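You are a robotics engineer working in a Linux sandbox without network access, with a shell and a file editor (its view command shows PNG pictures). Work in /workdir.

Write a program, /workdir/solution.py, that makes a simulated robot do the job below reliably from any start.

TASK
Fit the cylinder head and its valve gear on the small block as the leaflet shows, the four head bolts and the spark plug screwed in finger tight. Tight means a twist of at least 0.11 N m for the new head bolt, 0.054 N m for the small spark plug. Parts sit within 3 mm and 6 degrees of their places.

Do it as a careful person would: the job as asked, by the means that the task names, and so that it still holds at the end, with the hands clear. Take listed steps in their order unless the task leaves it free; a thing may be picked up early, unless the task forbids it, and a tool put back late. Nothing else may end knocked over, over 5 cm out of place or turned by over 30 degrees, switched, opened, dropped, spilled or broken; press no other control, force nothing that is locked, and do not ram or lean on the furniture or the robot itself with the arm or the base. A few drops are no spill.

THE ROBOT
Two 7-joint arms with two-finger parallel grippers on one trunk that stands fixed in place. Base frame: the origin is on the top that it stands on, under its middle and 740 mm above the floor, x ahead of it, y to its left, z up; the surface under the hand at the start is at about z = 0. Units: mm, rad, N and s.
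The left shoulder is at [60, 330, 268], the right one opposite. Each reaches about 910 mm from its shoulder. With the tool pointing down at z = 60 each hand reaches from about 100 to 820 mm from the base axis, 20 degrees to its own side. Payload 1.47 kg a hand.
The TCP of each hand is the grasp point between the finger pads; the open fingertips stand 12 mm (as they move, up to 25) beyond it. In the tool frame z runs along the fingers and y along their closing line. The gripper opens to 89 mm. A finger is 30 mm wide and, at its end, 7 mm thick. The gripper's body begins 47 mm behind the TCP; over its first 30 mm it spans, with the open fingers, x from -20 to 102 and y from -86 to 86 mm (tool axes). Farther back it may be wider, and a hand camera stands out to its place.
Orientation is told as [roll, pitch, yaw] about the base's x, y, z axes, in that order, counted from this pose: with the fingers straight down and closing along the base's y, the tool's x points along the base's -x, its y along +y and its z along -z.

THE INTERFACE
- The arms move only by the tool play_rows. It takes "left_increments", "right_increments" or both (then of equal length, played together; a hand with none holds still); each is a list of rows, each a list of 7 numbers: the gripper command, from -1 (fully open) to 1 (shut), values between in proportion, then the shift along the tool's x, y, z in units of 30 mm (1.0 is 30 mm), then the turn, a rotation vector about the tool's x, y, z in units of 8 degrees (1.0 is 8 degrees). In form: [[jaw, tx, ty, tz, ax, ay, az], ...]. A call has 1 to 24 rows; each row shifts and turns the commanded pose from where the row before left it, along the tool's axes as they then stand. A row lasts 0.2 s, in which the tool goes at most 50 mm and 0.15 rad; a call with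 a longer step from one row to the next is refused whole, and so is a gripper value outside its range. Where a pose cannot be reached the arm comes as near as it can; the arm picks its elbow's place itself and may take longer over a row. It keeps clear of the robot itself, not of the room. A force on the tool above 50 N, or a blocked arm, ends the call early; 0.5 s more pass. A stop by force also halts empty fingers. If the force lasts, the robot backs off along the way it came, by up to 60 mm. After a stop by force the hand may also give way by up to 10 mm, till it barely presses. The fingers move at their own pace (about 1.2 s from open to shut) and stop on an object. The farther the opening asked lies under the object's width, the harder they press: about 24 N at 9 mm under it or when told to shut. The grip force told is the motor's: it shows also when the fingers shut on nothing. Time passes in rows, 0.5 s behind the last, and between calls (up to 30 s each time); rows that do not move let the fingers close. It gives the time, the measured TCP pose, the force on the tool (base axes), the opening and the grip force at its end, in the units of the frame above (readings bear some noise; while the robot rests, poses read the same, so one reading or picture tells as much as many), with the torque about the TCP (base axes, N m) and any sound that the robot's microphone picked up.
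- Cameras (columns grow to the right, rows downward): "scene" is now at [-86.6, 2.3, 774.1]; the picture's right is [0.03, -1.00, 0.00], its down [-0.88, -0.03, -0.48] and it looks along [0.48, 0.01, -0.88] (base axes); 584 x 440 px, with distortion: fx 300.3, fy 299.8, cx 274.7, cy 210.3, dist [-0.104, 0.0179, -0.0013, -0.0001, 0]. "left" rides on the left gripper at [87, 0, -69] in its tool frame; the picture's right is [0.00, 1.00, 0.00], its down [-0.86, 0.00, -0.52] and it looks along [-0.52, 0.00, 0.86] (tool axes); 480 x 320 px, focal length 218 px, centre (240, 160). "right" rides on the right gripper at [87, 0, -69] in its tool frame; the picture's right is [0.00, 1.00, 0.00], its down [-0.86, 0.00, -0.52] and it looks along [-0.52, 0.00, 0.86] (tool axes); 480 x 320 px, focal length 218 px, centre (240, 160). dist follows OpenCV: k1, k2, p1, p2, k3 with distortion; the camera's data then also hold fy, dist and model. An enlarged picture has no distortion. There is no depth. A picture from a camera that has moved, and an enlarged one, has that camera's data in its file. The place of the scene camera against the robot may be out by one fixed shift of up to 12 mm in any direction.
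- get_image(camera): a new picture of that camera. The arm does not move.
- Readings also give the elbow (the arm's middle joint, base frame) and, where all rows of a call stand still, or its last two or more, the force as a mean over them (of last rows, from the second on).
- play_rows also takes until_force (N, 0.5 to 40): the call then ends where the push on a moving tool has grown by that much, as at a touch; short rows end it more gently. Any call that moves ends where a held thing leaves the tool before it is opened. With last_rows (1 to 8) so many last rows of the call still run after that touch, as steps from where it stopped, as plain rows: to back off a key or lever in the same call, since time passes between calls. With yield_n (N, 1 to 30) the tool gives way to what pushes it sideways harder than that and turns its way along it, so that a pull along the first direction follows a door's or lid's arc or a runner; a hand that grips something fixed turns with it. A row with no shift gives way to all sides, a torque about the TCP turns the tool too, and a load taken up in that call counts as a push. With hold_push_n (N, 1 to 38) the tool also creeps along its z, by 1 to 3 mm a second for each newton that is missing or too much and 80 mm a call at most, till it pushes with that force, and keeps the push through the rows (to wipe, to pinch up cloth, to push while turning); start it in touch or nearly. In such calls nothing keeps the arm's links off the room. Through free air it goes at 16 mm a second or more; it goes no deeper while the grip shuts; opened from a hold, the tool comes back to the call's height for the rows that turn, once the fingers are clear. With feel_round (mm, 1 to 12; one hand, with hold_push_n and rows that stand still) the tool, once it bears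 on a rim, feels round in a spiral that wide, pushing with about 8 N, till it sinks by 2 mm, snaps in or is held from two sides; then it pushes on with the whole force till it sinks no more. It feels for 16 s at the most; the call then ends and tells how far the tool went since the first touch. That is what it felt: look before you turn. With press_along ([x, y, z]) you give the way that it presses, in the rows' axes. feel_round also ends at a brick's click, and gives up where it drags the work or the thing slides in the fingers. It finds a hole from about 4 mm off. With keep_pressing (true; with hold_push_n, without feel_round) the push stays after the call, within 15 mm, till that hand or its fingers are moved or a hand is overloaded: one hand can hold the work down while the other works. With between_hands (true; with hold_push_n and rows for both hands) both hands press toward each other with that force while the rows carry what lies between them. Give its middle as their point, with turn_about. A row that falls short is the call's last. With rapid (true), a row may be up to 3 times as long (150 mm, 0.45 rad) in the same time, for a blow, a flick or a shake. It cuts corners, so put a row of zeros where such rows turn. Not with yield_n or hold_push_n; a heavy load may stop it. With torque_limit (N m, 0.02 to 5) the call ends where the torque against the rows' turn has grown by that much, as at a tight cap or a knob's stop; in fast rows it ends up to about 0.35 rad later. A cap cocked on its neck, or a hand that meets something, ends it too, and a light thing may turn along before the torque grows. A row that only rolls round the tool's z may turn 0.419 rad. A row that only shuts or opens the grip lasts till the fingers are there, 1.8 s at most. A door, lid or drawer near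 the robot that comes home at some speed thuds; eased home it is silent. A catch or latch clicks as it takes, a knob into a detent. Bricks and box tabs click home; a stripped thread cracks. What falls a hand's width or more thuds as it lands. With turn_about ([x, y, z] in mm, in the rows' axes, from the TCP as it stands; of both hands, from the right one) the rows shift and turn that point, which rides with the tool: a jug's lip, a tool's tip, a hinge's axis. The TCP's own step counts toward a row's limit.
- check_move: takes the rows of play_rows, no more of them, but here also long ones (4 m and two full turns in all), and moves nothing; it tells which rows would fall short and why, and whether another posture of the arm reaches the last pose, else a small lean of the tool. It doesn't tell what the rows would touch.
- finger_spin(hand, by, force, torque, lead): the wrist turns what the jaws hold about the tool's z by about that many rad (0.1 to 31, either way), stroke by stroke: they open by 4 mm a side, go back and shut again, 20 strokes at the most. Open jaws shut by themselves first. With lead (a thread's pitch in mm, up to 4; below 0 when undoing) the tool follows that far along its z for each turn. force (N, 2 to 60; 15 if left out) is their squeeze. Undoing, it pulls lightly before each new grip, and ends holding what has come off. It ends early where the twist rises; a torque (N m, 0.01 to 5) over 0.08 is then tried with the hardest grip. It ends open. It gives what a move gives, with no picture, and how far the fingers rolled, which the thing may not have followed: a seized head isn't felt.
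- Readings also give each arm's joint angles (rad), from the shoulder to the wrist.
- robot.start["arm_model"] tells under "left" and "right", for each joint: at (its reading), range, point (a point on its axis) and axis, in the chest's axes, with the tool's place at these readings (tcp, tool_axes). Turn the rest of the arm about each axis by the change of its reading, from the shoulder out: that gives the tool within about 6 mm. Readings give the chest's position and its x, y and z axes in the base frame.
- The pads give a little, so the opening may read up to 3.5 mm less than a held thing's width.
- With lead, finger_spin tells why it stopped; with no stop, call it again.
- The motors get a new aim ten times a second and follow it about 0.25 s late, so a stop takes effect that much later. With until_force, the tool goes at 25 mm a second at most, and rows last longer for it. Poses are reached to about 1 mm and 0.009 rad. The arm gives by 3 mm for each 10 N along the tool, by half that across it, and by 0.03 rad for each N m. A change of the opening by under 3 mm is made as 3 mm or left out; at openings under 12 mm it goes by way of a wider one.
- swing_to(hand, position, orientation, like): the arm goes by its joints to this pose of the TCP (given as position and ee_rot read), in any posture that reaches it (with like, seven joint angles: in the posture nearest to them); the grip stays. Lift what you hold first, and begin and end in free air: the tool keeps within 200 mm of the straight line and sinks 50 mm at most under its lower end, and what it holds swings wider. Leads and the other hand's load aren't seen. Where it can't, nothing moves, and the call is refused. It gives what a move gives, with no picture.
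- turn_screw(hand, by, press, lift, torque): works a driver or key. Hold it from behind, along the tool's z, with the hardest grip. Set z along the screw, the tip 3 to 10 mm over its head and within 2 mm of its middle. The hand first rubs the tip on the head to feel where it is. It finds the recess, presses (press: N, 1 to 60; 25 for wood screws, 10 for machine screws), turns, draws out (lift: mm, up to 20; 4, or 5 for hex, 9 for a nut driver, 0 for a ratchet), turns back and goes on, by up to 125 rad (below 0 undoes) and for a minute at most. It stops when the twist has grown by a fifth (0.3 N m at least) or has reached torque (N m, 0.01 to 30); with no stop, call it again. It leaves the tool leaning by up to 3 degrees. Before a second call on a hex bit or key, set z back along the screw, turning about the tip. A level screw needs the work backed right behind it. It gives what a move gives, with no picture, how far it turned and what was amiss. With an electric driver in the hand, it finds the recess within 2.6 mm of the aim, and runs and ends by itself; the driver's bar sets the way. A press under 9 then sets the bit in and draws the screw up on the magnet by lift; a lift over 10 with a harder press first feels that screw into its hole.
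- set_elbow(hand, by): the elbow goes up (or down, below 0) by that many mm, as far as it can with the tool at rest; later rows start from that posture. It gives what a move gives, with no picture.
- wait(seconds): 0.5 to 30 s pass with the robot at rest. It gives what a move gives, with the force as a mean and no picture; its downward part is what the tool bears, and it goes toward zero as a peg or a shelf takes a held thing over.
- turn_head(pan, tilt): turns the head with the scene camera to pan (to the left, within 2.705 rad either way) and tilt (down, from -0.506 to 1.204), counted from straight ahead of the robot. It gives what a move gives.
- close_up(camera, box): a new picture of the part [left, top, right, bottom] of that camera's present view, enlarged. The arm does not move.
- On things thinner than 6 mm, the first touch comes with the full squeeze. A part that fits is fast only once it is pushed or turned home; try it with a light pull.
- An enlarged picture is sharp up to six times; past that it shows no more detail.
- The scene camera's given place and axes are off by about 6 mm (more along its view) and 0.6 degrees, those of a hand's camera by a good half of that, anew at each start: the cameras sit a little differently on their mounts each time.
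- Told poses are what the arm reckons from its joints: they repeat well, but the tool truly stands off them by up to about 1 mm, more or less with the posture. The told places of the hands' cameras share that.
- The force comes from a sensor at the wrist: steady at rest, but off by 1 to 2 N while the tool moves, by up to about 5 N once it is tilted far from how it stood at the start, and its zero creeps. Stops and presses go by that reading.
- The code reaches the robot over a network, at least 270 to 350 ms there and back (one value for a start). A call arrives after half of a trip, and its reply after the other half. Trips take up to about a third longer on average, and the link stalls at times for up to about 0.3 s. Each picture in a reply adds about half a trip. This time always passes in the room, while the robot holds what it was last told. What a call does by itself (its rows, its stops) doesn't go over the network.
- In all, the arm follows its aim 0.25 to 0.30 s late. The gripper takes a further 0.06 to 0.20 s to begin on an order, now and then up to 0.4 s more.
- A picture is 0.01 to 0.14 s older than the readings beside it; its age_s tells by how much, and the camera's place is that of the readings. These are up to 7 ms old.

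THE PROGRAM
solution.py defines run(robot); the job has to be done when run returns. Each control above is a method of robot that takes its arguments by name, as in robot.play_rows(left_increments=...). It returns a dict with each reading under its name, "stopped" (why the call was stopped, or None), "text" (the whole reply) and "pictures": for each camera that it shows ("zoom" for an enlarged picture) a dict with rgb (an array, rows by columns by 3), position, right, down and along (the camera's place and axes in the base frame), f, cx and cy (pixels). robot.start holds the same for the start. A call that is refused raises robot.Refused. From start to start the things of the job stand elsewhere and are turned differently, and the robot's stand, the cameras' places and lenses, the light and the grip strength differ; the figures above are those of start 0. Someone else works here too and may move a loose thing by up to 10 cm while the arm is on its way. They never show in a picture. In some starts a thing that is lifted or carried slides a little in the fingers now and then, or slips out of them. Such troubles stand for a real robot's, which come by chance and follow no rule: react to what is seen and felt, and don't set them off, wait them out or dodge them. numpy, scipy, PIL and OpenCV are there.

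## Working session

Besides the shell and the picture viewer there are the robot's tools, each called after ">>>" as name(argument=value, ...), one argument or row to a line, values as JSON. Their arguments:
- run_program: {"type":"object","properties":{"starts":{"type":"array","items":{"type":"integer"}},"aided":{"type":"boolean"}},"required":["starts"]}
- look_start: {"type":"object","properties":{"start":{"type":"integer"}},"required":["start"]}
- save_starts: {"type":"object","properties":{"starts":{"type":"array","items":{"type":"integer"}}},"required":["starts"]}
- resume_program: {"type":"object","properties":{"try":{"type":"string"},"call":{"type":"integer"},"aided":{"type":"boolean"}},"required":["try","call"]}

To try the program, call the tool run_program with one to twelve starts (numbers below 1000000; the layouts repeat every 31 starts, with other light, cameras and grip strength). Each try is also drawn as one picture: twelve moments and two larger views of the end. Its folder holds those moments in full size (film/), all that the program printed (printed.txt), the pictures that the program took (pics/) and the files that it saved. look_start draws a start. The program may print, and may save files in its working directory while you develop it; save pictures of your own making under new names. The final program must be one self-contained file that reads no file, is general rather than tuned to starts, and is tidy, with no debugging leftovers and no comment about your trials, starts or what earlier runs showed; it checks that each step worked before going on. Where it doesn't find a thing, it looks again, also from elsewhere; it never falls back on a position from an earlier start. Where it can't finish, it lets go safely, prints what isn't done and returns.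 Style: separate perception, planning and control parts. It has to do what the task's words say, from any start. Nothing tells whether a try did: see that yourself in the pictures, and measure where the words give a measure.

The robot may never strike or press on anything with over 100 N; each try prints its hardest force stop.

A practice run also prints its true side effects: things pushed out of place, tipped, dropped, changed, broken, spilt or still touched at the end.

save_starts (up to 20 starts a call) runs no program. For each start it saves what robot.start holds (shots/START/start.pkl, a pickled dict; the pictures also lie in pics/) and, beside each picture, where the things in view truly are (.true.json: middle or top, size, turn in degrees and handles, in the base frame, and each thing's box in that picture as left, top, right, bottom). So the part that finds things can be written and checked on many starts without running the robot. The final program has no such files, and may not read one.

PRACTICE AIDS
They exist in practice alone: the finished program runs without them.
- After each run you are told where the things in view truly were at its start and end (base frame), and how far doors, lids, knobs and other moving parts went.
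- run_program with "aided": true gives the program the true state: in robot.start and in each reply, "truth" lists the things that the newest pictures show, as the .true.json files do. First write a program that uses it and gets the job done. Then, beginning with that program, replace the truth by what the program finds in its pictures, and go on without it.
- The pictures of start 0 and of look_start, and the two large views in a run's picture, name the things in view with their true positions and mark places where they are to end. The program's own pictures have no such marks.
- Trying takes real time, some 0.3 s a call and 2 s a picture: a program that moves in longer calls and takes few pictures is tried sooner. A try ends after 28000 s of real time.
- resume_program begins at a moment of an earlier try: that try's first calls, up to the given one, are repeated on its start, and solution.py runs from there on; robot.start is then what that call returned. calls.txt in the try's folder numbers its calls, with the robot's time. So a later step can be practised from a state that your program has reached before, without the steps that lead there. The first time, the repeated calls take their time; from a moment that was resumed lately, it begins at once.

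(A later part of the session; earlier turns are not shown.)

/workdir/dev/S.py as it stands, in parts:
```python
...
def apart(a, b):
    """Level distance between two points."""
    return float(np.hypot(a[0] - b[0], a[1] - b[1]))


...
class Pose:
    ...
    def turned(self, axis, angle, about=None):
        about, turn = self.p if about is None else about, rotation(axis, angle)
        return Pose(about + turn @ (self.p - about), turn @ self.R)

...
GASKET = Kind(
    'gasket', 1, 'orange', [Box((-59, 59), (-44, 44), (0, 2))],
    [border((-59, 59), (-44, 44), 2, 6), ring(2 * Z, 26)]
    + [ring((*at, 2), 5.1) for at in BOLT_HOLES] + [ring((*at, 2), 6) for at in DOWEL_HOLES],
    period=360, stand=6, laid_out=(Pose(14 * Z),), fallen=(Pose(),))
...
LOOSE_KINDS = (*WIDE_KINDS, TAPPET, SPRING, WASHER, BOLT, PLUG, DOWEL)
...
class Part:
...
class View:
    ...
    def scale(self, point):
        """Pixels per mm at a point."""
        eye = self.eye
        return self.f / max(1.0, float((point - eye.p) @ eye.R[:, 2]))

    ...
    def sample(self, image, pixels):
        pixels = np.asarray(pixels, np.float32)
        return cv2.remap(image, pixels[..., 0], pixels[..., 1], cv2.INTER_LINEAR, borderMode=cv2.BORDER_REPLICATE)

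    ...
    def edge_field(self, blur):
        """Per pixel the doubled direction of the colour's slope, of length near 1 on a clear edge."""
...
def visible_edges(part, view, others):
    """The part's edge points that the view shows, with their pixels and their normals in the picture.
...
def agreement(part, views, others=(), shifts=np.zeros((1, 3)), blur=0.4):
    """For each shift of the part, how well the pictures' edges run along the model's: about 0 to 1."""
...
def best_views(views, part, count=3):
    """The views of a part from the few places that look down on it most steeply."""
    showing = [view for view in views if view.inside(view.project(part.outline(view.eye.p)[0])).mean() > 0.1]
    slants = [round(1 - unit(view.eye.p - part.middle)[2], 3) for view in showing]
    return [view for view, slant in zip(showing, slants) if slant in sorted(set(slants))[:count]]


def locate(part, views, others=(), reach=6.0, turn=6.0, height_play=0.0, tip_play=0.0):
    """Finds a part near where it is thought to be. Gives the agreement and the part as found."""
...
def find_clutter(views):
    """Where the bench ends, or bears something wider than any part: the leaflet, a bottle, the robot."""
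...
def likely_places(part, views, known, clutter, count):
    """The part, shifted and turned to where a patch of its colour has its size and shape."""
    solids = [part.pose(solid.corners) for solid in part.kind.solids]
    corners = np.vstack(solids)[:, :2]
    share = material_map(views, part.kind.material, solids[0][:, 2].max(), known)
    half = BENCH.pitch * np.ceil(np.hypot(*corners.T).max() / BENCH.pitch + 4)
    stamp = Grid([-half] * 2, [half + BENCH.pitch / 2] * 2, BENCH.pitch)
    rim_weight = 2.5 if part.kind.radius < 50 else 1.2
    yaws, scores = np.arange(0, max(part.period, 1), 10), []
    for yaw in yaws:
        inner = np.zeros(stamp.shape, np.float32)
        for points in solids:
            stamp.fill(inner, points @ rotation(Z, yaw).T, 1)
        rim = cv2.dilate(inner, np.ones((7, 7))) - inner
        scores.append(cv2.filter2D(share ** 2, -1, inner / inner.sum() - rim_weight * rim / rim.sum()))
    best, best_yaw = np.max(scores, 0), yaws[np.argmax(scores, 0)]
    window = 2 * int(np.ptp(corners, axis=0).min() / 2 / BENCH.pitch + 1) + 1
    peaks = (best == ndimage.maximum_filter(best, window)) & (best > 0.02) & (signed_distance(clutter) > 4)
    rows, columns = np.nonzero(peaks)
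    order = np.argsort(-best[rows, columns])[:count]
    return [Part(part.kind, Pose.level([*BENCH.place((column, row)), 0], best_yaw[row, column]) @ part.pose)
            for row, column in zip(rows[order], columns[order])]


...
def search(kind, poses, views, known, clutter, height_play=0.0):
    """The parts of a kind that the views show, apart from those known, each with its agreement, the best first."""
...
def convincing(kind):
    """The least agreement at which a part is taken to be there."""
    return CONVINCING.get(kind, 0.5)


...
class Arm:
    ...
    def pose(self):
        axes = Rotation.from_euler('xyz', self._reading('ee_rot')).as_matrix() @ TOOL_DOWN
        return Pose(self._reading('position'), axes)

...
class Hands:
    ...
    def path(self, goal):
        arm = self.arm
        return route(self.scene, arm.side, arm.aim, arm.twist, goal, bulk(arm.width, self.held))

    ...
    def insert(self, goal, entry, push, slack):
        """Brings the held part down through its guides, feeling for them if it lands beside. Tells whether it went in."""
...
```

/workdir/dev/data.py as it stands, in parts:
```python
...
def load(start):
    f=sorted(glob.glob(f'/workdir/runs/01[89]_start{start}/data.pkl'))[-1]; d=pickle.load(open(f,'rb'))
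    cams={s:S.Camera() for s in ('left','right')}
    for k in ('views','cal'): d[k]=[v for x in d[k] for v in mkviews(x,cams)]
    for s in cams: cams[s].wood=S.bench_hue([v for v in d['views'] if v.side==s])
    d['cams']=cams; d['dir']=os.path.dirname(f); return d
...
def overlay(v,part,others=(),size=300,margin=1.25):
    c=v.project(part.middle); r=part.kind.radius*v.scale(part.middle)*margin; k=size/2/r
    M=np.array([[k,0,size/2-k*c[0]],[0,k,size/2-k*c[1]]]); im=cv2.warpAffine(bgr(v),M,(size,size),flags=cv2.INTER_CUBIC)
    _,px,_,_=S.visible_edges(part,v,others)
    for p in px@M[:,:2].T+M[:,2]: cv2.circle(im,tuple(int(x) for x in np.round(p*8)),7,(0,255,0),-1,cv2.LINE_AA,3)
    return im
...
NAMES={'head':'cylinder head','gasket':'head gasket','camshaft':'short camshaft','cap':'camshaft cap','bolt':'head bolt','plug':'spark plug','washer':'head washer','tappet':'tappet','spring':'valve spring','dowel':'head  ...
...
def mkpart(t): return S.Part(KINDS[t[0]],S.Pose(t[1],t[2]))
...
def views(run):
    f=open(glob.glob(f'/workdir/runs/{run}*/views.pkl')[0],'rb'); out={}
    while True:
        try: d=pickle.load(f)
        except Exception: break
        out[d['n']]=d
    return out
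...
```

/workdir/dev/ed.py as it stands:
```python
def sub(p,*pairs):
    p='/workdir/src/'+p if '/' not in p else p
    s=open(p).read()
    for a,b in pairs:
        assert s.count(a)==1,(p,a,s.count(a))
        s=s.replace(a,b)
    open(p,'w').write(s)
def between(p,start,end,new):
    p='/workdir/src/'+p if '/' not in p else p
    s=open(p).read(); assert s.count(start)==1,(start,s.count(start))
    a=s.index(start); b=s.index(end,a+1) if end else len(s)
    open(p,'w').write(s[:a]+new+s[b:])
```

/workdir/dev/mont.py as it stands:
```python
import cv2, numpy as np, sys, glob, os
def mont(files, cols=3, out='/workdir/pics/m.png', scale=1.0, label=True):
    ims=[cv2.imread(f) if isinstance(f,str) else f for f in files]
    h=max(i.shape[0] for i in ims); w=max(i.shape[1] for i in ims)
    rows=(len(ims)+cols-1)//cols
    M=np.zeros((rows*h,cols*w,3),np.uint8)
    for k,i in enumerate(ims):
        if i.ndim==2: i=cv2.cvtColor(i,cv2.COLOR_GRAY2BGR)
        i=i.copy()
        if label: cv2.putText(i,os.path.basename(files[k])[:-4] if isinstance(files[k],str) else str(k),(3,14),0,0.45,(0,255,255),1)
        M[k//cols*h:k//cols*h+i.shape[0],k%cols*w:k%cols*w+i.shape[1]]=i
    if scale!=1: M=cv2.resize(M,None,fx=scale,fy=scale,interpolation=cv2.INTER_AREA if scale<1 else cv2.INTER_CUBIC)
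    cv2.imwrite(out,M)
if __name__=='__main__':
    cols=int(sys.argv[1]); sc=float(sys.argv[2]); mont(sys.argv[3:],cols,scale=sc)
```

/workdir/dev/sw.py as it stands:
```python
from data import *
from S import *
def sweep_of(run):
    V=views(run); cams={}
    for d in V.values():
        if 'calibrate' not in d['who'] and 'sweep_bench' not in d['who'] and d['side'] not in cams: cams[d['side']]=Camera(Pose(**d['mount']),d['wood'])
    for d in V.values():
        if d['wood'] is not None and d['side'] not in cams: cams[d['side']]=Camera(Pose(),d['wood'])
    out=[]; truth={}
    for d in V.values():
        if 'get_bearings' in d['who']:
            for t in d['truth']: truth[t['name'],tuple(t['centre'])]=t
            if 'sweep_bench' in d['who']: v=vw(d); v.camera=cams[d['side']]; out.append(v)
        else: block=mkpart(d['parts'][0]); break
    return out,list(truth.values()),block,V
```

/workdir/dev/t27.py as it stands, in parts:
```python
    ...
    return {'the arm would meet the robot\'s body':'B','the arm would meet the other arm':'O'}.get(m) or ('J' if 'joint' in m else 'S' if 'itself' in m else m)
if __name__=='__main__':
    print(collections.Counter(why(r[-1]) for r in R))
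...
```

View /workdir/pics/m.png

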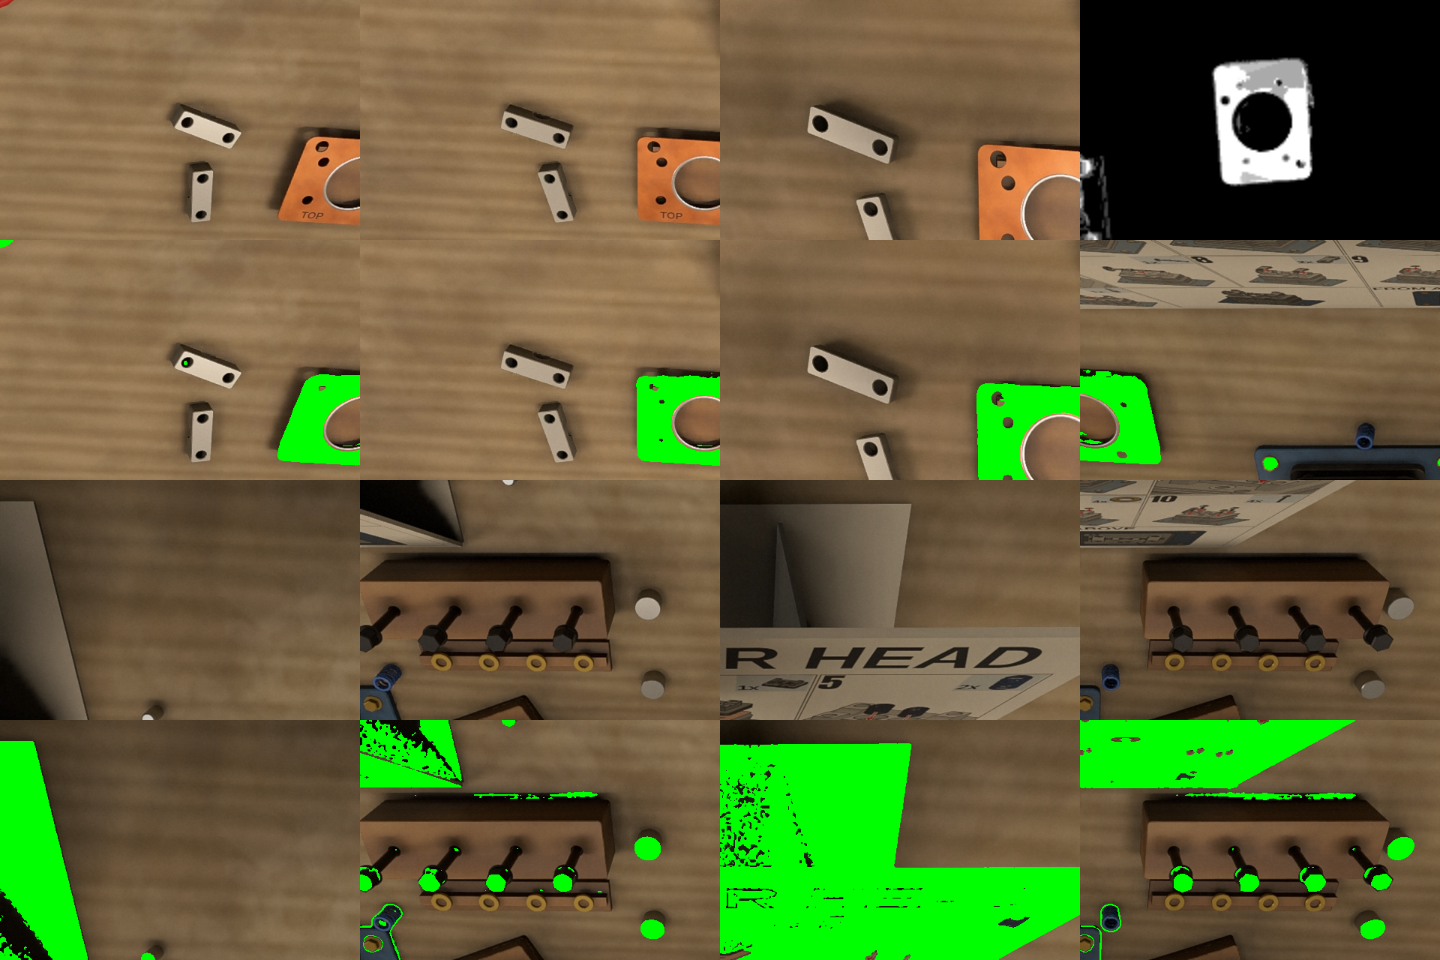

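```bash
cd /workdir; python3 - <<'E'
import sys; sys.path.insert(0,'/workdir/dev')
from sw import *
vs,truth,block,V=sweep_of('024_start14')
cl=find_clutter(vs)
for g in likely_places(Part(GASKET,GASKET.laid_out[0]),vs,[block],cl,5):
    near=best_views(vs,g); print(g.middle,g.pose.yaw,[v.d['n'] for v in near])
    for flip in (0,180):
        s,p=locate(Part(GASKET,g.pose.turned(Z,flip,g.middle)),near,[block],5+GASKET.radius/10,8); print('   ',s,p.middle,p.pose.yaw)
E
```

```text
[578. 476.  15.] 70.0 [9, 10, 12]
    0.12689300903877943 [588.14 472.7   15.  ] 78.21787164360671
    0.11740426522471019 [588.21 472.71  15.  ] -101.83145444186393
[574. 478.  15.] 70.0 [9, 10, 12]
    0.11416805778323671 [567.41 477.85  15.  ] 77.03251331876513
    0.10571756158812325 [567.7  476.92  15.  ] -101.8788562938344
[576. 478.  15.] 70.0 [9, 10, 12]
    0.11879045543530765 [567.56 477.06  15.  ] 78.03826538207218
    0.10679488369908746 [587.59 473.57  15.  ] -103.08611969516548
[578. 478.  15.] 70.0 [9, 10, 12]
    0.122831821335786 [588.18 472.66  15.  ] 78.05906694110226
    0.11446036331976993 [588.17 472.68  15.  ] -101.94740267209279
[586. 478.  15.] 109.99999999999999 [9, 10]
    0.12447909011416602 [593.05 486.5   15.  ] 117.87540073293742
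    0.11924834013330807 [578.66 486.71  15.  ] -78.25788944239744
```

```bash
cd /workdir/dev; python3 - <<'E'
from ed import *
sub('c3_search.py',("    best, best_yaw = np.max(scores, 0), yaws[np.argmax(scores, 0)]\n",
"    tie_break = np.linspace(0, 1e-6, share.size).reshape(share.shape)\n    best, best_yaw = np.max(scores, 0) + tie_break, yaws[np.argmax(scores, 0)]\n"))
E
cat > t29.py <<'E'
from sw import *
import S
def stats(part,views,others):
    F=[];D=[];least=12
    for view in views:
        points,pixels,normals,unhidden=visible_edges(part,view,others)
        if len(points):
            D.append(np.stack([normals[:,0]**2-normals[:,1]**2,2*normals[:,0]*normals[:,1]],1)); F.append(view.sample(view.edge_field(0.4*view.scale(part.middle)),pixels[None])[0]); least=max(least,0.8*unhidden)
    return F,D,least
if __name__=='__main__':
  for run in sys.argv[1:]:
    t=time.time(); vs,truth,block,V=sweep_of(run); cl=find_clutter(vs); known=[block]; out=[]
    for kind in LOOSE_KINDS:
        tr=[np.array(x['centre']) for x in truth if NAMES[kind.name] in x['name']]; new=[]
        for fallen,poses in enumerate((kind.laid_out,kind.fallen)):
            for s,p in search(kind,poses,vs,known+new,cl):
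                ok=any(apart(p.middle,c)<4 for c in tr)
                if s>0.2 or ok: out.append((run,kind.name,fallen,ok,s,p.middle,stats(p,best_views(vs,p),known),(kind.name,p.pose.p,p.pose.R)))
                if not fallen and (ok or (len(tr)<kind.count and s>convincing(kind) and len(new)<kind.count)): new.append(p)
        if len(new)<kind.count: print(run,'MISSING',kind.name,len(new),len(tr))
        known+=new
    pickle.dump(out,open(f'/tmp/cand_{run}.pkl','wb')); print(run,len(out),round(time.time()-t),flush=True)
E
cd ..; (python3 dev/t29.py 024_start{0,1,6,7,8,10} 022_start{2,3,9} > /tmp/a.txt 2>&1 &) ; sleep 2; timeout 560 python3 dev/t29.py 024_start{11,12,13,14,17,18} 022_start{4,5} ; cat /tmp/a.txt
```

```text
024_start11 40 89
024_start12 41 64
024_start13 39 72
024_start14 39 63
024_start17 32 52
024_start18 27 78
022_start4 34 90
024_start0 37 87
024_start1 39 63
024_start6 MISSING spring 1 2
024_start6 MISSING washer 0 4
024_start6 MISSING bolt 2 3
024_start6 44 67
024_start7 30 63
024_start8 33 61
024_start10 46 94
022_start2 MISSING tappet 1 2
022_start2 MISSING spring 1 2
022_start2 MISSING washer 3 4
022_start2 MISSING bolt 2 2
022_start2 MISSING plug 0 0
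022_start2 MISSING dowel 1 2
022_start2 43 92
```

```bash
cd /workdir; sleep 60; cat /tmp/a.txt | tail -4; cat > dev/t30.py <<'E'
from data import *
C=[c for f in sorted(glob.glob('/tmp/cand_*.pkl')) for c in pickle.load(open(f,'rb'))]
def plain(F,D,least): return sum((f*d).sum() for f,d in zip(F,D))/max(least,sum(map(len,D))) if F else 0
def cov(F,D,least):
    if not F: return 0
    n=sum(map(len,D)); F=np.vstack(F); D=np.vstack(D); m=D.mean(0)
    return (F*(D-m)).sum()/max(least,n)/max(0.3,1-m@m)
def covv(F,D,least):
    if not F: return 0
    n=sum(map(len,D)); tot=0; den=0
    for f,d in zip(F,D): m=d.mean(0); tot+=(f*(d-m)).sum(); den+=len(d)*(1-m@m)
    return tot/max(den,0.3*n)*n/max(least,n)
if __name__=='__main__':
  for k in S.LOOSE_KINDS:
    for name,fn in (('plain',plain),('cov',cov),('covv',covv)):
        T=sorted((fn(*c[6]),c[0][2:]) for c in C if c[1]==k.name and c[3] and not c[2] and c[0] not in('022_start2','024_start6'))
        row=f'{k.name:9}{name:6} true '+' '.join(f'{a:.2f}' for a,b in T[:4])+f' med {T[len(T)//2][0]:.2f}'
        for fallen in (0,1): row+=' | false '+' '.join(f'{a:.2f}' for a in sorted((fn(*c[6]) for c in C if c[1]==k.name and not c[3] and c[2]==fallen),reverse=True)[:5])
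        print(row)
  print([(c[1],round(c[4],2),c[5].round()) for c in C if c[0]=='024_start6' and c[1] in('washer','spring')])
E
python3 dev/t30.py
```

```text
022_start2 MISSING plug 0 0
022_start2 MISSING dowel 1 2
022_start2 43 92
022_start3 38 87
head     plain  true 0.75 0.76 0.81 0.86 med 0.88 | false  | false 
head     cov    true 0.74 0.76 0.80 0.86 med 0.88 | false  | false 
head     covv   true 0.74 0.76 0.80 0.85 med 0.87 | false  | false 
gasket   plain  true 0.84 0.89 0.91 0.91 med 0.93 | false 0.24 0.23 0.22 0.22 0.22 | false 0.23 0.22 0.22 0.21
gasket   cov    true 0.84 0.89 0.91 0.92 med 0.93 | false 0.23 0.23 0.23 0.20 0.20 | false 0.23 0.22 0.21 0.20
gasket   covv   true 0.84 0.89 0.91 0.92 med 0.93 | false 0.26 0.26 0.21 0.21 0.20 | false 0.22 0.22 0.21 0.20
camshaft plain  true 0.12 0.13 0.18 0.20 med 0.42 | false 0.41 0.27 0.22 | false 
camshaft cov    true 0.16 0.17 0.18 0.20 med 0.41 | false 0.40 0.26 0.23 | false 
camshaft covv   true 0.10 0.15 0.16 0.20 med 0.40 | false 0.40 0.26 0.24 | false 
cap      plain  true 0.77 0.78 0.79 0.84 med 0.91 | false 0.95 0.45 0.43 0.31 0.31 | false 
cap      cov    true 0.78 0.81 0.82 0.83 med 0.91 | false 0.95 0.44 0.41 0.23 0.23 | false 
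cap      covv   true 0.79 0.82 0.82 0.82 med 0.91 | false 0.95 0.44 0.41 0.23 0.23 | false 
tappet   plain  true 0.75 0.77 0.77 0.78 med 0.83 | false 0.74 0.53 0.52 0.52 0.46 | false 
tappet   cov    true 0.74 0.75 0.78 0.78 med 0.83 | false 0.75 0.56 0.53 0.49 0.49 | false 
tappet   covv   true 0.75 0.78 0.79 0.79 med 0.86 | false 0.76 0.56 0.53 0.50 0.49 | false 
spring   plain  true 0.80 0.80 0.80 0.80 med 0.86 | false 0.76 0.54 0.30 | false 
spring   cov    true 0.80 0.80 0.80 0.80 med 0.86 | false 0.76 0.54 0.27 | false 
spring   covv   true 0.80 0.80 0.80 0.80 med 0.85 | false 0.76 0.58 0.26 | false 
washer   plain  true 0.76 0.81 0.83 0.84 med 0.92 | false 0.64 0.62 0.61 0.53 0.51 | false 0.40 0.28 0.27
washer   cov    true 0.76 0.81 0.83 0.84 med 0.92 | false 0.64 0.62 0.61 0.53 0.51 | false 0.40 0.28 0.26
washer   covv   true 0.75 0.81 0.82 0.83 med 0.91 | false 0.64 0.61 0.61 0.52 0.52 | false 0.39 0.27 0.25
bolt     plain  true 0.62 0.64 0.64 0.65 med 0.75 | false 0.81 0.81 0.80 0.77 0.77 | false 0.57 0.51 0.47 0.47 0.46
bolt     cov    true 0.62 0.64 0.64 0.65 med 0.74 | false 0.81 0.81 0.80 0.76 0.76 | false 0.32 0.30 0.29 0.28 0.28
bolt     covv   true 0.58 0.59 0.62 0.62 med 0.72 | false 0.80 0.79 0.76 0.76 0.75 | false 0.32 0.30 0.29 0.28 0.28
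plug     plain  true 0.59 med 0.59 | false 0.72 0.72 0.70 0.69 0.68 | false 0.50 0.49 0.42 0.41 0.41
plug     cov    true 0.57 med 0.57 | false 0.75 0.72 0.72 0.71 0.69 | false 0.41 0.41 0.39 0.38 0.31
plug     covv   true 0.54 med 0.54 | false 0.82 0.75 0.75 0.74 0.73 | false 0.43 0.40 0.38 0.36 0.31
dowel    plain  true 0.44 0.44 0.61 0.62 med 0.72 | false 0.57 0.47 0.45 0.44 0.41 | false 0.57 0.52 0.52 0.50 0.49
dowel    cov    true 0.43 0.43 0.61 0.61 med 0.71 | false 0.57 0.47 0.46 0.43 0.37 | false 0.57 0.51 0.51 0.51 0.50
dowel    covv   true 0.43 0.43 0.60 0.64 med 0.71 | false 0.57 0.47 0.46 0.45 0.33 | false 0.55 0.51 0.50 0.50 0.50
[('spring', 0.82, array([260., 275.,  11.])), ('spring', 0.76, array([ 320., -198.,   11.])), ('spring', 0.3, array([ 323., -199.,    8.])), ('washer', 0.61, array([365., -85.,  16.])), ('washer', 0.58, array([367., -43.,  16.])), ('washer', 0.53, array([ 362., -128.,   16.])), ('washer', 0.51, array([367.,  -1.,  16.])), ('washer', 0.4, array([ 359., -127.,    2.])), ('washer', 0.24, array([361., -83.,   2.]))]
```

```bash
cd /workdir; cat > dev/t31.py <<'E'
from t30 import *
from sw import *
V=views('024_start6'); print([(p[0],p[1].round()) for p in V[61]['parts'] if p[0] in('washer','spring')]); print({d['side']:d['mount']['p'].round(1) for d in V.values()})
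sel=sorted([c for c in C if (c[1]=='dowel' and not c[3] or c[1]in('plug','bolt') and c[2]) and c[4]>0.42 and c[0] not in('022_start2','024_start6')],key=lambda c:c[0])
ims=[];cache={}
for c in sel[:40]:
    if c[0] not in cache: cache={c[0]:sweep_of(c[0])}
    vs=cache[c[0]][0]; p=mkpart(c[7]); v=max(best_views(vs,p),key=lambda v:agreement(p,[v])[0])
    im=overlay(v,p,[],200,2.0 if c[1]=='dowel' else 1.3); cv2.putText(im,f'{c[0][4:]} {c[4]:.2f} {cov(*c[6]):.2f}',(2,14),0,.45,(0,255,255)); ims.append(im)
ims+=[ims[0]*0]*(-len(ims)%8); cv2.imwrite('pics/m.png',np.vstack([np.hstack(ims[i:i+8]) for i in range(0,len(ims),8)]))
E
python3 dev/t31.py
```

```text
[('spring', array([ 325., -198.,    0.])), ('spring', array([261., 275.,   0.])), ('washer', array([370., -85.,  14.])), ('washer', array([371., -43.,  14.])), ('washer', array([373.,  -1.,  14.])), ('washer', array([ 368., -127.,   14.]))]
{'left': array([ 2.7, -1.2, -3.4]), 'right': array([0., 0., 0.])}
```

View /workdir/pics/m.png

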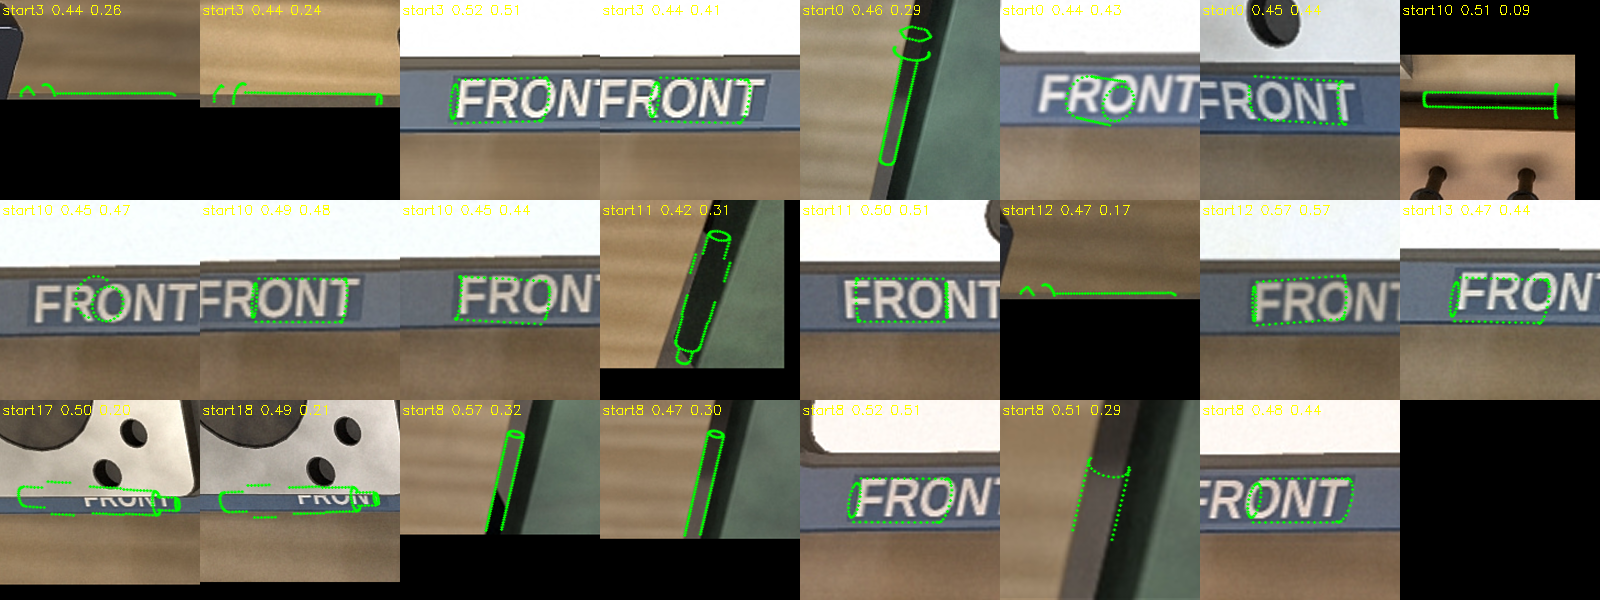

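```bash
cd /workdir; wc -l src/*.py; cat src/a_geometry.py src/b0_robot.py src/b1_kit.py
```

```text
  104 src/a_geometry.py
   29 src/b0_robot.py
  248 src/b1_kit.py
  123 src/c1_view.py
  163 src/c2_fit.py
  121 src/c3_search.py
  133 src/c4_scene.py
  252 src/d1_plan.py
  102 src/d2_routes.py
  326 src/e_control.py
  365 src/f_job.py
 1966 total
"""Fits the cylinder head and its valve gear on the block.

The file has five parts: geometry, the kit, perception, planning, control, and the job that ties
them together. Lengths are in mm and angles in degrees unless a name says otherwise.
"""
from collections import Counter
from contextlib import suppress
from dataclasses import dataclass, replace
from functools import cached_property, lru_cache
from heapq import heappop, heappush
from itertools import islice, product

import cv2
import numpy as np
from scipy import ndimage
from scipy.optimize import least_squares
from scipy.spatial.transform import Rotation


# ----------------------------------------------------------------------------------------------
# Geometry
# ----------------------------------------------------------------------------------------------

X, Y, Z = np.eye(3)
TOOL_DOWN = np.diag([-1.0, 1.0, -1.0])


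def rotation(axis, angle):
    return Rotation.from_rotvec(np.radians(angle) * np.asarray(axis, float)).as_matrix()


def heading(angle):
    return np.array([np.cos(np.radians(angle)), np.sin(np.radians(angle)), 0.0])


def bearing(vector):
    return float(np.degrees(np.arctan2(vector[1], vector[0])))


def wrap(angle, period=360.0):
    return (angle + period / 2) % period - period / 2


def unit(vectors):
    return vectors / np.maximum(np.linalg.norm(vectors, axis=-1, keepdims=True), 1e-9)


def apart(a, b):
    """Level distance between two points."""
    return float(np.hypot(a[0] - b[0], a[1] - b[1]))


def off_segment(point, a, b):
    """Level distance from a point to the stretch between two others."""
    along = (b - a)[:2]
    return apart(point, a[:2] + along * np.clip((point - a)[:2] @ along / max(along @ along, 1e-9), 0, 1))


class Pose:
    """A rigid placement: origin p and axes R (columns)."""

    def __init__(self, p=(0, 0, 0), R=None):
        self.p = np.array(p, float)
        self.R = np.eye(3) if R is None else np.array(R, float)

    @classmethod
    def level(cls, p, yaw=0.0):
        return cls(p, rotation(Z, yaw))

    @classmethod
    def tool(cls, p, yaw):
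        """A tool that points straight down."""
        return cls(p, rotation(Z, yaw) @ TOOL_DOWN)

    def __call__(self, points):
        return np.asarray(points, float) @ self.R.T + self.p

    def __matmul__(self, other):
        return Pose(self(other.p), self.R @ other.R)

    def inverse(self):
        return Pose(-self.R.T @ self.p, self.R.T)

    def shifted(self, by):
        return Pose(self.p + by, self.R)

    def turned(self, axis, angle, about=None):
        about, turn = self.p if about is None else about, rotation(axis, angle)
        return Pose(about + turn @ (self.p - about), turn @ self.R)

    def turn_to(self, other):
        """Rotation vector in degrees, in the outer axes, that takes these axes to the other's."""
        return np.degrees(Rotation.from_matrix(other.R @ self.R.T).as_rotvec())

    @property
    def tilt(self):
        """Angle between the own z and the vertical line."""
        return float(np.degrees(np.arccos(min(1.0, abs(self.R[2, 2])))))

    @property
    def yaw(self):
        """Yaw of a part, or of a tool, once its lean is taken out."""
        R = self.R @ TOOL_DOWN if self.R[2, 2] < 0 else self.R
        return bearing([R[0, 0] + R[1, 1], R[1, 0] - R[0, 1]])


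# ----------------------------------------------------------------------------------------------
# What is known beforehand: the robot and the kit
# ----------------------------------------------------------------------------------------------

SIDE_SIGN = {'left': 1, 'right': -1}
SHOULDER = {side: np.array([60.0, 330.0 * sign, 0.0]) for side, sign in SIDE_SIGN.items()}
OTHER_SIDE = {'left': 'right', 'right': 'left'}
MAST = np.zeros(3)
ROBOT_FEET = [(MAST, 50.0)] + [(shoulder, 63.0) for shoulder in SHOULDER.values()]
FULL_OPENING = 88.7
HALF_FINGER = 15.0
HAND_FOCAL = 218.0
HAND_CAMERA = Pose((87, 0, -69), np.transpose([[0, 1, 0], [-0.856, 0, -0.517], [-0.517, 0, 0.856]]))


def fingertip(width):
    """How far the fingertips stand beyond the TCP at this opening; the fingers swing on 55 mm links."""
    return float(np.sqrt(55 ** 2 - (width / 2 - 8.9) ** 2) - 30.04)


def plain_yaw(side, place):
    """The tool's yaw with the wrist in the middle of its range: the camera is on the side away from the shoulder."""
    return bearing(place - SHOULDER[side]) + 180


def wrist_twist(side, tool):
    return wrap(tool.yaw - plain_yaw(side, tool.p))


def line(a, b):
    """Rows of (point, tangent) along a straight edge."""
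    a, b = np.array(a, float), np.array(b, float)
    count = max(3, int(np.linalg.norm(b - a) / 1.6))
    shares = (np.arange(count)[:, None] + 0.5) / count
    return np.stack([a + shares * (b - a), np.tile(unit(b - a), (count, 1))], 1)


def ring(centre, radius, axis=Z):
    angles = np.linspace(0, 2 * np.pi, int(np.clip(5 * radius, 24, 64)), endpoint=False)[:, None]
    outward = np.cos(angles) * np.cross(axis, Y) + np.sin(angles) * Y
    return np.stack([centre + radius * outward, np.cross(axis, outward)], 1)


def border(x, y, z, corner=0.5):
    """The sides of a level rectangle that spans these ranges, without its rounded corners."""
    return np.vstack([line((x[0] + corner, at, z), (x[1] - corner, at, z)) for at in y]
                     + [line((at, y[0] + corner, z), (at, y[1] - corner, z)) for at in x])


def hexagon(z, radius):
    """A level hexagon with corners on the y axis."""
    corners = [radius * heading(angle) + z * Z for angle in range(30, 391, 60)]
    return np.vstack([line(a, b) for a, b in zip(corners, corners[1:])])


class Box:
    SKIN = 0.35

    def __init__(self, x, y, z):
        self.low, self.high = np.transpose([x, y, z]).astype(float)
        self.corners = np.array([(a, b, c) for a in x for b in y for c in z], float)

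    def _excess(self, points):
        return np.maximum(self.low - points, points - self.high)

    def distance(self, points):
        """The mm from each point to the surface; below 0 inside."""
        excess = self._excess(points)
        return np.linalg.norm(np.maximum(excess, 0), axis=-1) + np.minimum(excess.max(-1), 0)

    def surface(self, pitch):
        steps = [np.linspace(a, b, int(np.ceil((b - a) / pitch)) + 1) for a, b in zip(self.low, self.high)]
        points = np.stack(np.meshgrid(*steps), -1).reshape(-1, 3)
        return points[Box._excess(self, points).max(1) > -1e-6]

    def span(self, starts, ways):
        """Where rays enter and leave what lies under the skin."""
        meets = (np.array([[self.low + self.SKIN], [self.high - self.SKIN]]) - starts) / (ways + 1e-9)
        return meets.min(0).max(1), meets.max(0).min(1)

    def outline(self, eye):
        return []


class Rod(Box):
    """A cylinder along an axis, between two stations on it. A `plain` one has a smooth wall."""

    def __init__(self, radius, first, last, axis=Z, centre=(0, 0, 0), plain=True):
        self.radius, self.axis, self.plain = radius, axis, plain
        self.ends = np.array([centre + first * axis, centre + last * axis], float)
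        super().__init__(*(self.ends + radius * np.outer([-1, 1], 1 - axis)).T)
        self.corners = np.vstack([ring(end, radius, axis)[::2, 0] for end in self.ends])

    def _excess(self, points):
        radial = np.linalg.norm((points - self.ends[0]) * (1 - self.axis), axis=-1) - self.radius
        return np.stack([radial, super()._excess(points) @ self.axis], -1)

    def span(self, starts, ways):
        enters, leaves = super().span(starts, ways)
        starts, ways = (starts - self.ends[0]) * (1 - self.axis), ways * (1 - self.axis)
        a, b = (ways ** 2).sum(1) + 1e-9, (starts * ways).sum(1)
        root = np.sqrt(np.maximum(b ** 2 - a * ((starts ** 2).sum(1) - (self.radius - self.SKIN) ** 2), 0))
        return np.maximum(enters, (-b - root) / a), np.minimum(leaves, (-b + root) / a)

    def outline(self, eye):
        """The two lines along which the wall turns away from an eye."""
        across = np.cross(self.axis, unit(eye - self.ends.mean(0)))
        if not self.plain or np.linalg.norm(across) < 0.2:
            return []
        return [line(*(self.ends + side * self.radius * unit(across))) for side in (-1, 1)]


def lobe(ends, angle, heel=8.8, reach=8.4, nose=4.5):
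    """The solids and the edges of a cam lobe on the x axis, its nose so many degrees from z."""
    out, sine = rotation(X, angle) @ Z, (heel - nose) / reach
    flanks = [sine * out + side * np.sqrt(1 - sine ** 2) * np.cross(X, out) for side in (-1, 1)]
    edges = []
    for centre in np.outer(ends, X):
        back, front = ring(centre, heel, X), ring(centre + reach * out, nose, X)
        edges += [back[back[:, 0] @ out < sine * heel], front[front[:, 0] @ out > reach + sine * nose]]
        edges += [line(centre + heel * flank, centre + reach * out + nose * flank) for flank in flanks]
    middle = Rod((heel + nose) / 2, *ends, X, reach / 2 * out, plain=False)
    return [Rod(heel, *ends, X), middle, Rod(nose, *ends, X, reach * out)], edges


@dataclass(eq=False)
class Kind:
    """A kind of part in its own frame, in which z is up when the part is fitted."""
    name: str
    count: int
    material: str
    solids: list                    # its bulk, the piece that it is first known by ahead of the others
    edges: list                     # its sharp edges
    period: float = 0.0             # the turn about z that leaves it alike; 0 for any
    stand: float = 0.0              # the height of the rack that it is laid out on
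    laid_out: tuple = (Pose(),)     # its usual poses over the bench
    fallen: tuple = ()              # the other poses that it can come to rest in

    def __post_init__(self):
        self.edges = np.vstack(self.edges)
        self.corners = np.vstack([solid.corners for solid in self.solids])
        self.middle = (self.corners.min(0) + self.corners.max(0)) / 2
        self.radius = float(np.linalg.norm(self.corners - self.middle, axis=1).max())


def lying(radius, length, slope=0.0):
    """The pose of a round part on its side, with its lower end this far above the bench."""
    return Pose((0, length / 2, radius), rotation(X, 90 - slope))


DECK = 80.0
BOLT_HOLES = [(-38, 20), (38, -20), (38, 20), (-38, -20)]
DOWEL_HOLES = [(-45, 35), (24, -35)]
BORES = [(-14, 0), (14, 0)]
PLUG_HOLE = (0, -27)
TOWER_TOPS = [(x, y) for x in ((-46.75, -29.25), (29.25, 46.75)) for y in ((-28, -8), (8, 28))]
SHAFT_STEPS = [(8, -45, -25.2), (6.5, -23.1, -16.2), (6.5, -5.8, 11.7), (6.5, 22.2, 29.1), (8, 31.3, 51.1)]
COLLARS = [(-49, -45), (-25.2, -23.1), (29.1, 31.3), (51.1, 55)]
LOBE_ANGLES = {(-16.2, -5.8): -48, (11.7, 22.2): 48}
PLATE = Box((-98, 98), (-64, 64), (0, 8))

BLOCK = Kind(
    'block', 1, 'plate',
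    [PLATE, Box((-62, 62), (-47, 47), (8, DECK))]
    + [Rod(9, 8, 16, centre=(x, y, 0), plain=False) for x in (-85, 85) for y in (-50, 50)],
    [border((-59, 59), (-44, 44), DECK, 6), ring((0, 0, DECK), 26)]
    + [ring((*at, DECK), 5.1) for at in BOLT_HOLES] + [ring((*at, DECK), 5.5) for at in DOWEL_HOLES],
    period=360)
DOWEL = Kind('dowel', 2, 'steel', [Rod(5, 0, 24)], [ring(24 * Z, 3.9), ring(Z, 5)], fallen=(lying(5, 24),))
GASKET = Kind(
    'gasket', 1, 'orange', [Box((-59, 59), (-44, 44), (0, 2))],
    [border((-59, 59), (-44, 44), 2, 6), ring(2 * Z, 26)]
    + [ring((*at, 2), 5.1) for at in BOLT_HOLES] + [ring((*at, 2), 6) for at in DOWEL_HOLES],
    period=360, stand=6, laid_out=(Pose(14 * Z),), fallen=(Pose(),))
HEAD = Kind(
    'head', 1, 'steel',
    [Box((-59, 59), (-44, 44), (0, 20)), Box((-30, 30), (-15, 15), (19, 31))]
    + [Box(x, y, (19, 46)) for x, y in TOWER_TOPS] + [Box(x, (-9, 9), (19, 37)) for x, _ in TOWER_TOPS[::2]],
    [border((-59, 59), (-44, 44), 20, 6), ring((*PLUG_HOLE, 20), 5.4)]
    + [ring((*at, 20), 6) for at in DOWEL_HOLES] + [ring((*at, 31), 11.9) for at in BORES]
    + [ring((*at, 46), 5.1) for at in BOLT_HOLES] + [border(x, y, 46) for x, y in TOWER_TOPS],
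    period=360)
SPRING = Kind('spring', 2, 'blue', [Rod(8.5, 1, 21)], [ring(21 * Z, 8.5), ring(21 * Z, 6), ring(Z, 8.5)],
              fallen=(lying(8.5, 22),))
TAPPET = Kind('tappet', 2, 'steel', [Rod(11, 0, 16.5)], [ring(16.5 * Z, 10.4)])
CAMSHAFT = Kind(
    'camshaft', 1, 'steel',
    [Rod(*step, X) for step in SHAFT_STEPS] + [Rod(9.7, *ends, X, plain=False) for ends in COLLARS]
    + [Rod(8.8, *ends, X, plain=False) for ends in LOBE_ANGLES] + [Rod(22.6, -55, -49, X, plain=False)],
    [ring(x * X, 22.6, X) for x in (-55, -49)] + [ring(x * X, 9.7, X) for x in np.ravel(COLLARS)[1:]]
    + [ring(x * X, 8.8, X) for ends in LOBE_ANGLES for x in ends],
    period=360, stand=16, laid_out=(Pose(16.6 * Z, rotation(Y, 7.0)), Pose(26 * Z)))
LOBES = [Kind('lobe', 1, 'steel', *lobe(ends, angle)) for ends, angle in LOBE_ANGLES.items()]
CAP = Kind('cap', 2, 'steel', [Box((-8.75, 8.75), (-28, 28), (0, 14))],
           [border((-8.75, 8.75), (-28, 28), 14), ring((0, -20, 14), 5.1), ring((0, 20, 14), 5.1)], period=180)
WASHER = Kind('washer', 4, 'brass', [Rod(9, 0, 3, plain=False)], [ring(3 * Z, 9), ring(3 * Z, 5)],
              stand=10, laid_out=(Pose(14.3 * Z),), fallen=(Pose(),))
BOLT = Kind('bolt', 4, 'steel', [Rod(7, 75, 85, plain=False), Rod(9, 73, 75, plain=False), Rod(4, 0, 73)],
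            [hexagon(85, 8.05), ring(74 * Z, 9), ring(0 * Z, 3.6)],
            period=60, stand=42, laid_out=(Pose(6 * Z),), fallen=(lying(4, 85, 3.9),))
PLUG = Kind(
    'plug', 1, 'steel',
    [Rod(5.5, 48, 64), Rod(6, 32, 48), Rod(3, 64, 74), Rod(8, 24, 32, plain=False), Rod(7.3, 12, 24), Rod(4.5, 0, 12)],
    [ring(74 * Z, 2.5), ring(64 * Z, 5.3), ring(0 * Z, 4.2)],
    stand=18, laid_out=(Pose(6 * Z),), fallen=(lying(7.5, 74),))
WIDE_KINDS = (HEAD, GASKET, CAMSHAFT, CAP)
LOOSE_KINDS = (*WIDE_KINDS, TAPPET, SPRING, WASHER, BOLT, PLUG, DOWEL)


@dataclass(eq=False)
class Part:
    kind: Kind
    pose: Pose

    @property
    def middle(self):
        return self.pose(self.kind.middle)

    @property
    def corners(self):
        return self.pose(self.kind.corners)

    @property
    def period(self):
        """The turn about the vertical that leaves it alike; 0 for any."""
        return 360 if self.pose.tilt > 30 else self.kind.period

    @property
    def on_stand(self):
        usual = self.kind.laid_out[-1].p[2]
        return self.kind.stand > 0 and self.pose.R[2, 2] > 0.9 and abs(self.pose.p[2] - usual) < 4

    def outline(self, eye):
        """Points and tangents of its edges and round walls for an eye, leaving out what is sunk in its rack."""
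        own_eye = self.pose.inverse()(eye)
        rows = np.vstack([self.kind.edges] + [row for solid in self.kind.solids for row in solid.outline(own_eye)])
        points, tangents = self.pose(rows[:, 0]), rows[:, 1] @ self.pose.R.T
        above = (points[:, 2] > self.kind.stand) | (not self.on_stand)
        return points[above], tangents[above]

    def hides(self, points, eye):
        inverse = self.pose.inverse()
        starts = inverse(points)
        spans = [solid.span(starts, unit(inverse(eye) - starts)) for solid in self.kind.solids]
        return np.any([leaves > np.maximum(enters, 0) for enters, leaves in spans], 0)

    def distance(self, points):
        own = self.pose.inverse()(points)
        return np.min([solid.distance(own) for solid in self.kind.solids], 0)

    def moved(self, by):
        return Part(self.kind, by @ self.pose)


@lru_cache(maxsize=None)
def fingers(width):
    """The fingers and their links at this opening, in the tool's frame."""
    tip, half = fingertip(width), width / 2
    pieces = [(HALF_FINGER, half, half + 7, tip - 9, tip), (HALF_FINGER, half, half + 13.5, tip - 45, tip - 8),
              (17, half, half + 28, tip - 56, tip - 44), (17, half, half + 39, tip - 62, tip - 53),
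              (20, 0, half + 48, -77, tip - 61)]
    solids = [Box((-x, x), sorted((sign * a, sign * b)), z) for x, a, b, *z in pieces for sign in (-1, 1)]
    return Kind('fingers', 1, '', solids, [np.zeros((0, 2, 3))])


HAND_BODY = [Box((-37, 37), (-50, 50), (-130, -65)), Box((-55, -33), (-30, 30), (-125, -80)),
             Box((37, 106), (-24, 24), (-100, -60))]


@lru_cache(maxsize=None)
def hand_points(width):
    """Points all over the hand at this opening, in the tool's frame."""
    solids = fingers(width).solids
    return np.vstack([solid.surface(pitch) for group, pitch in ((solids[:4], 7.5), (solids[4:], 12), (HAND_BODY, 20))
                      for solid in group])
```

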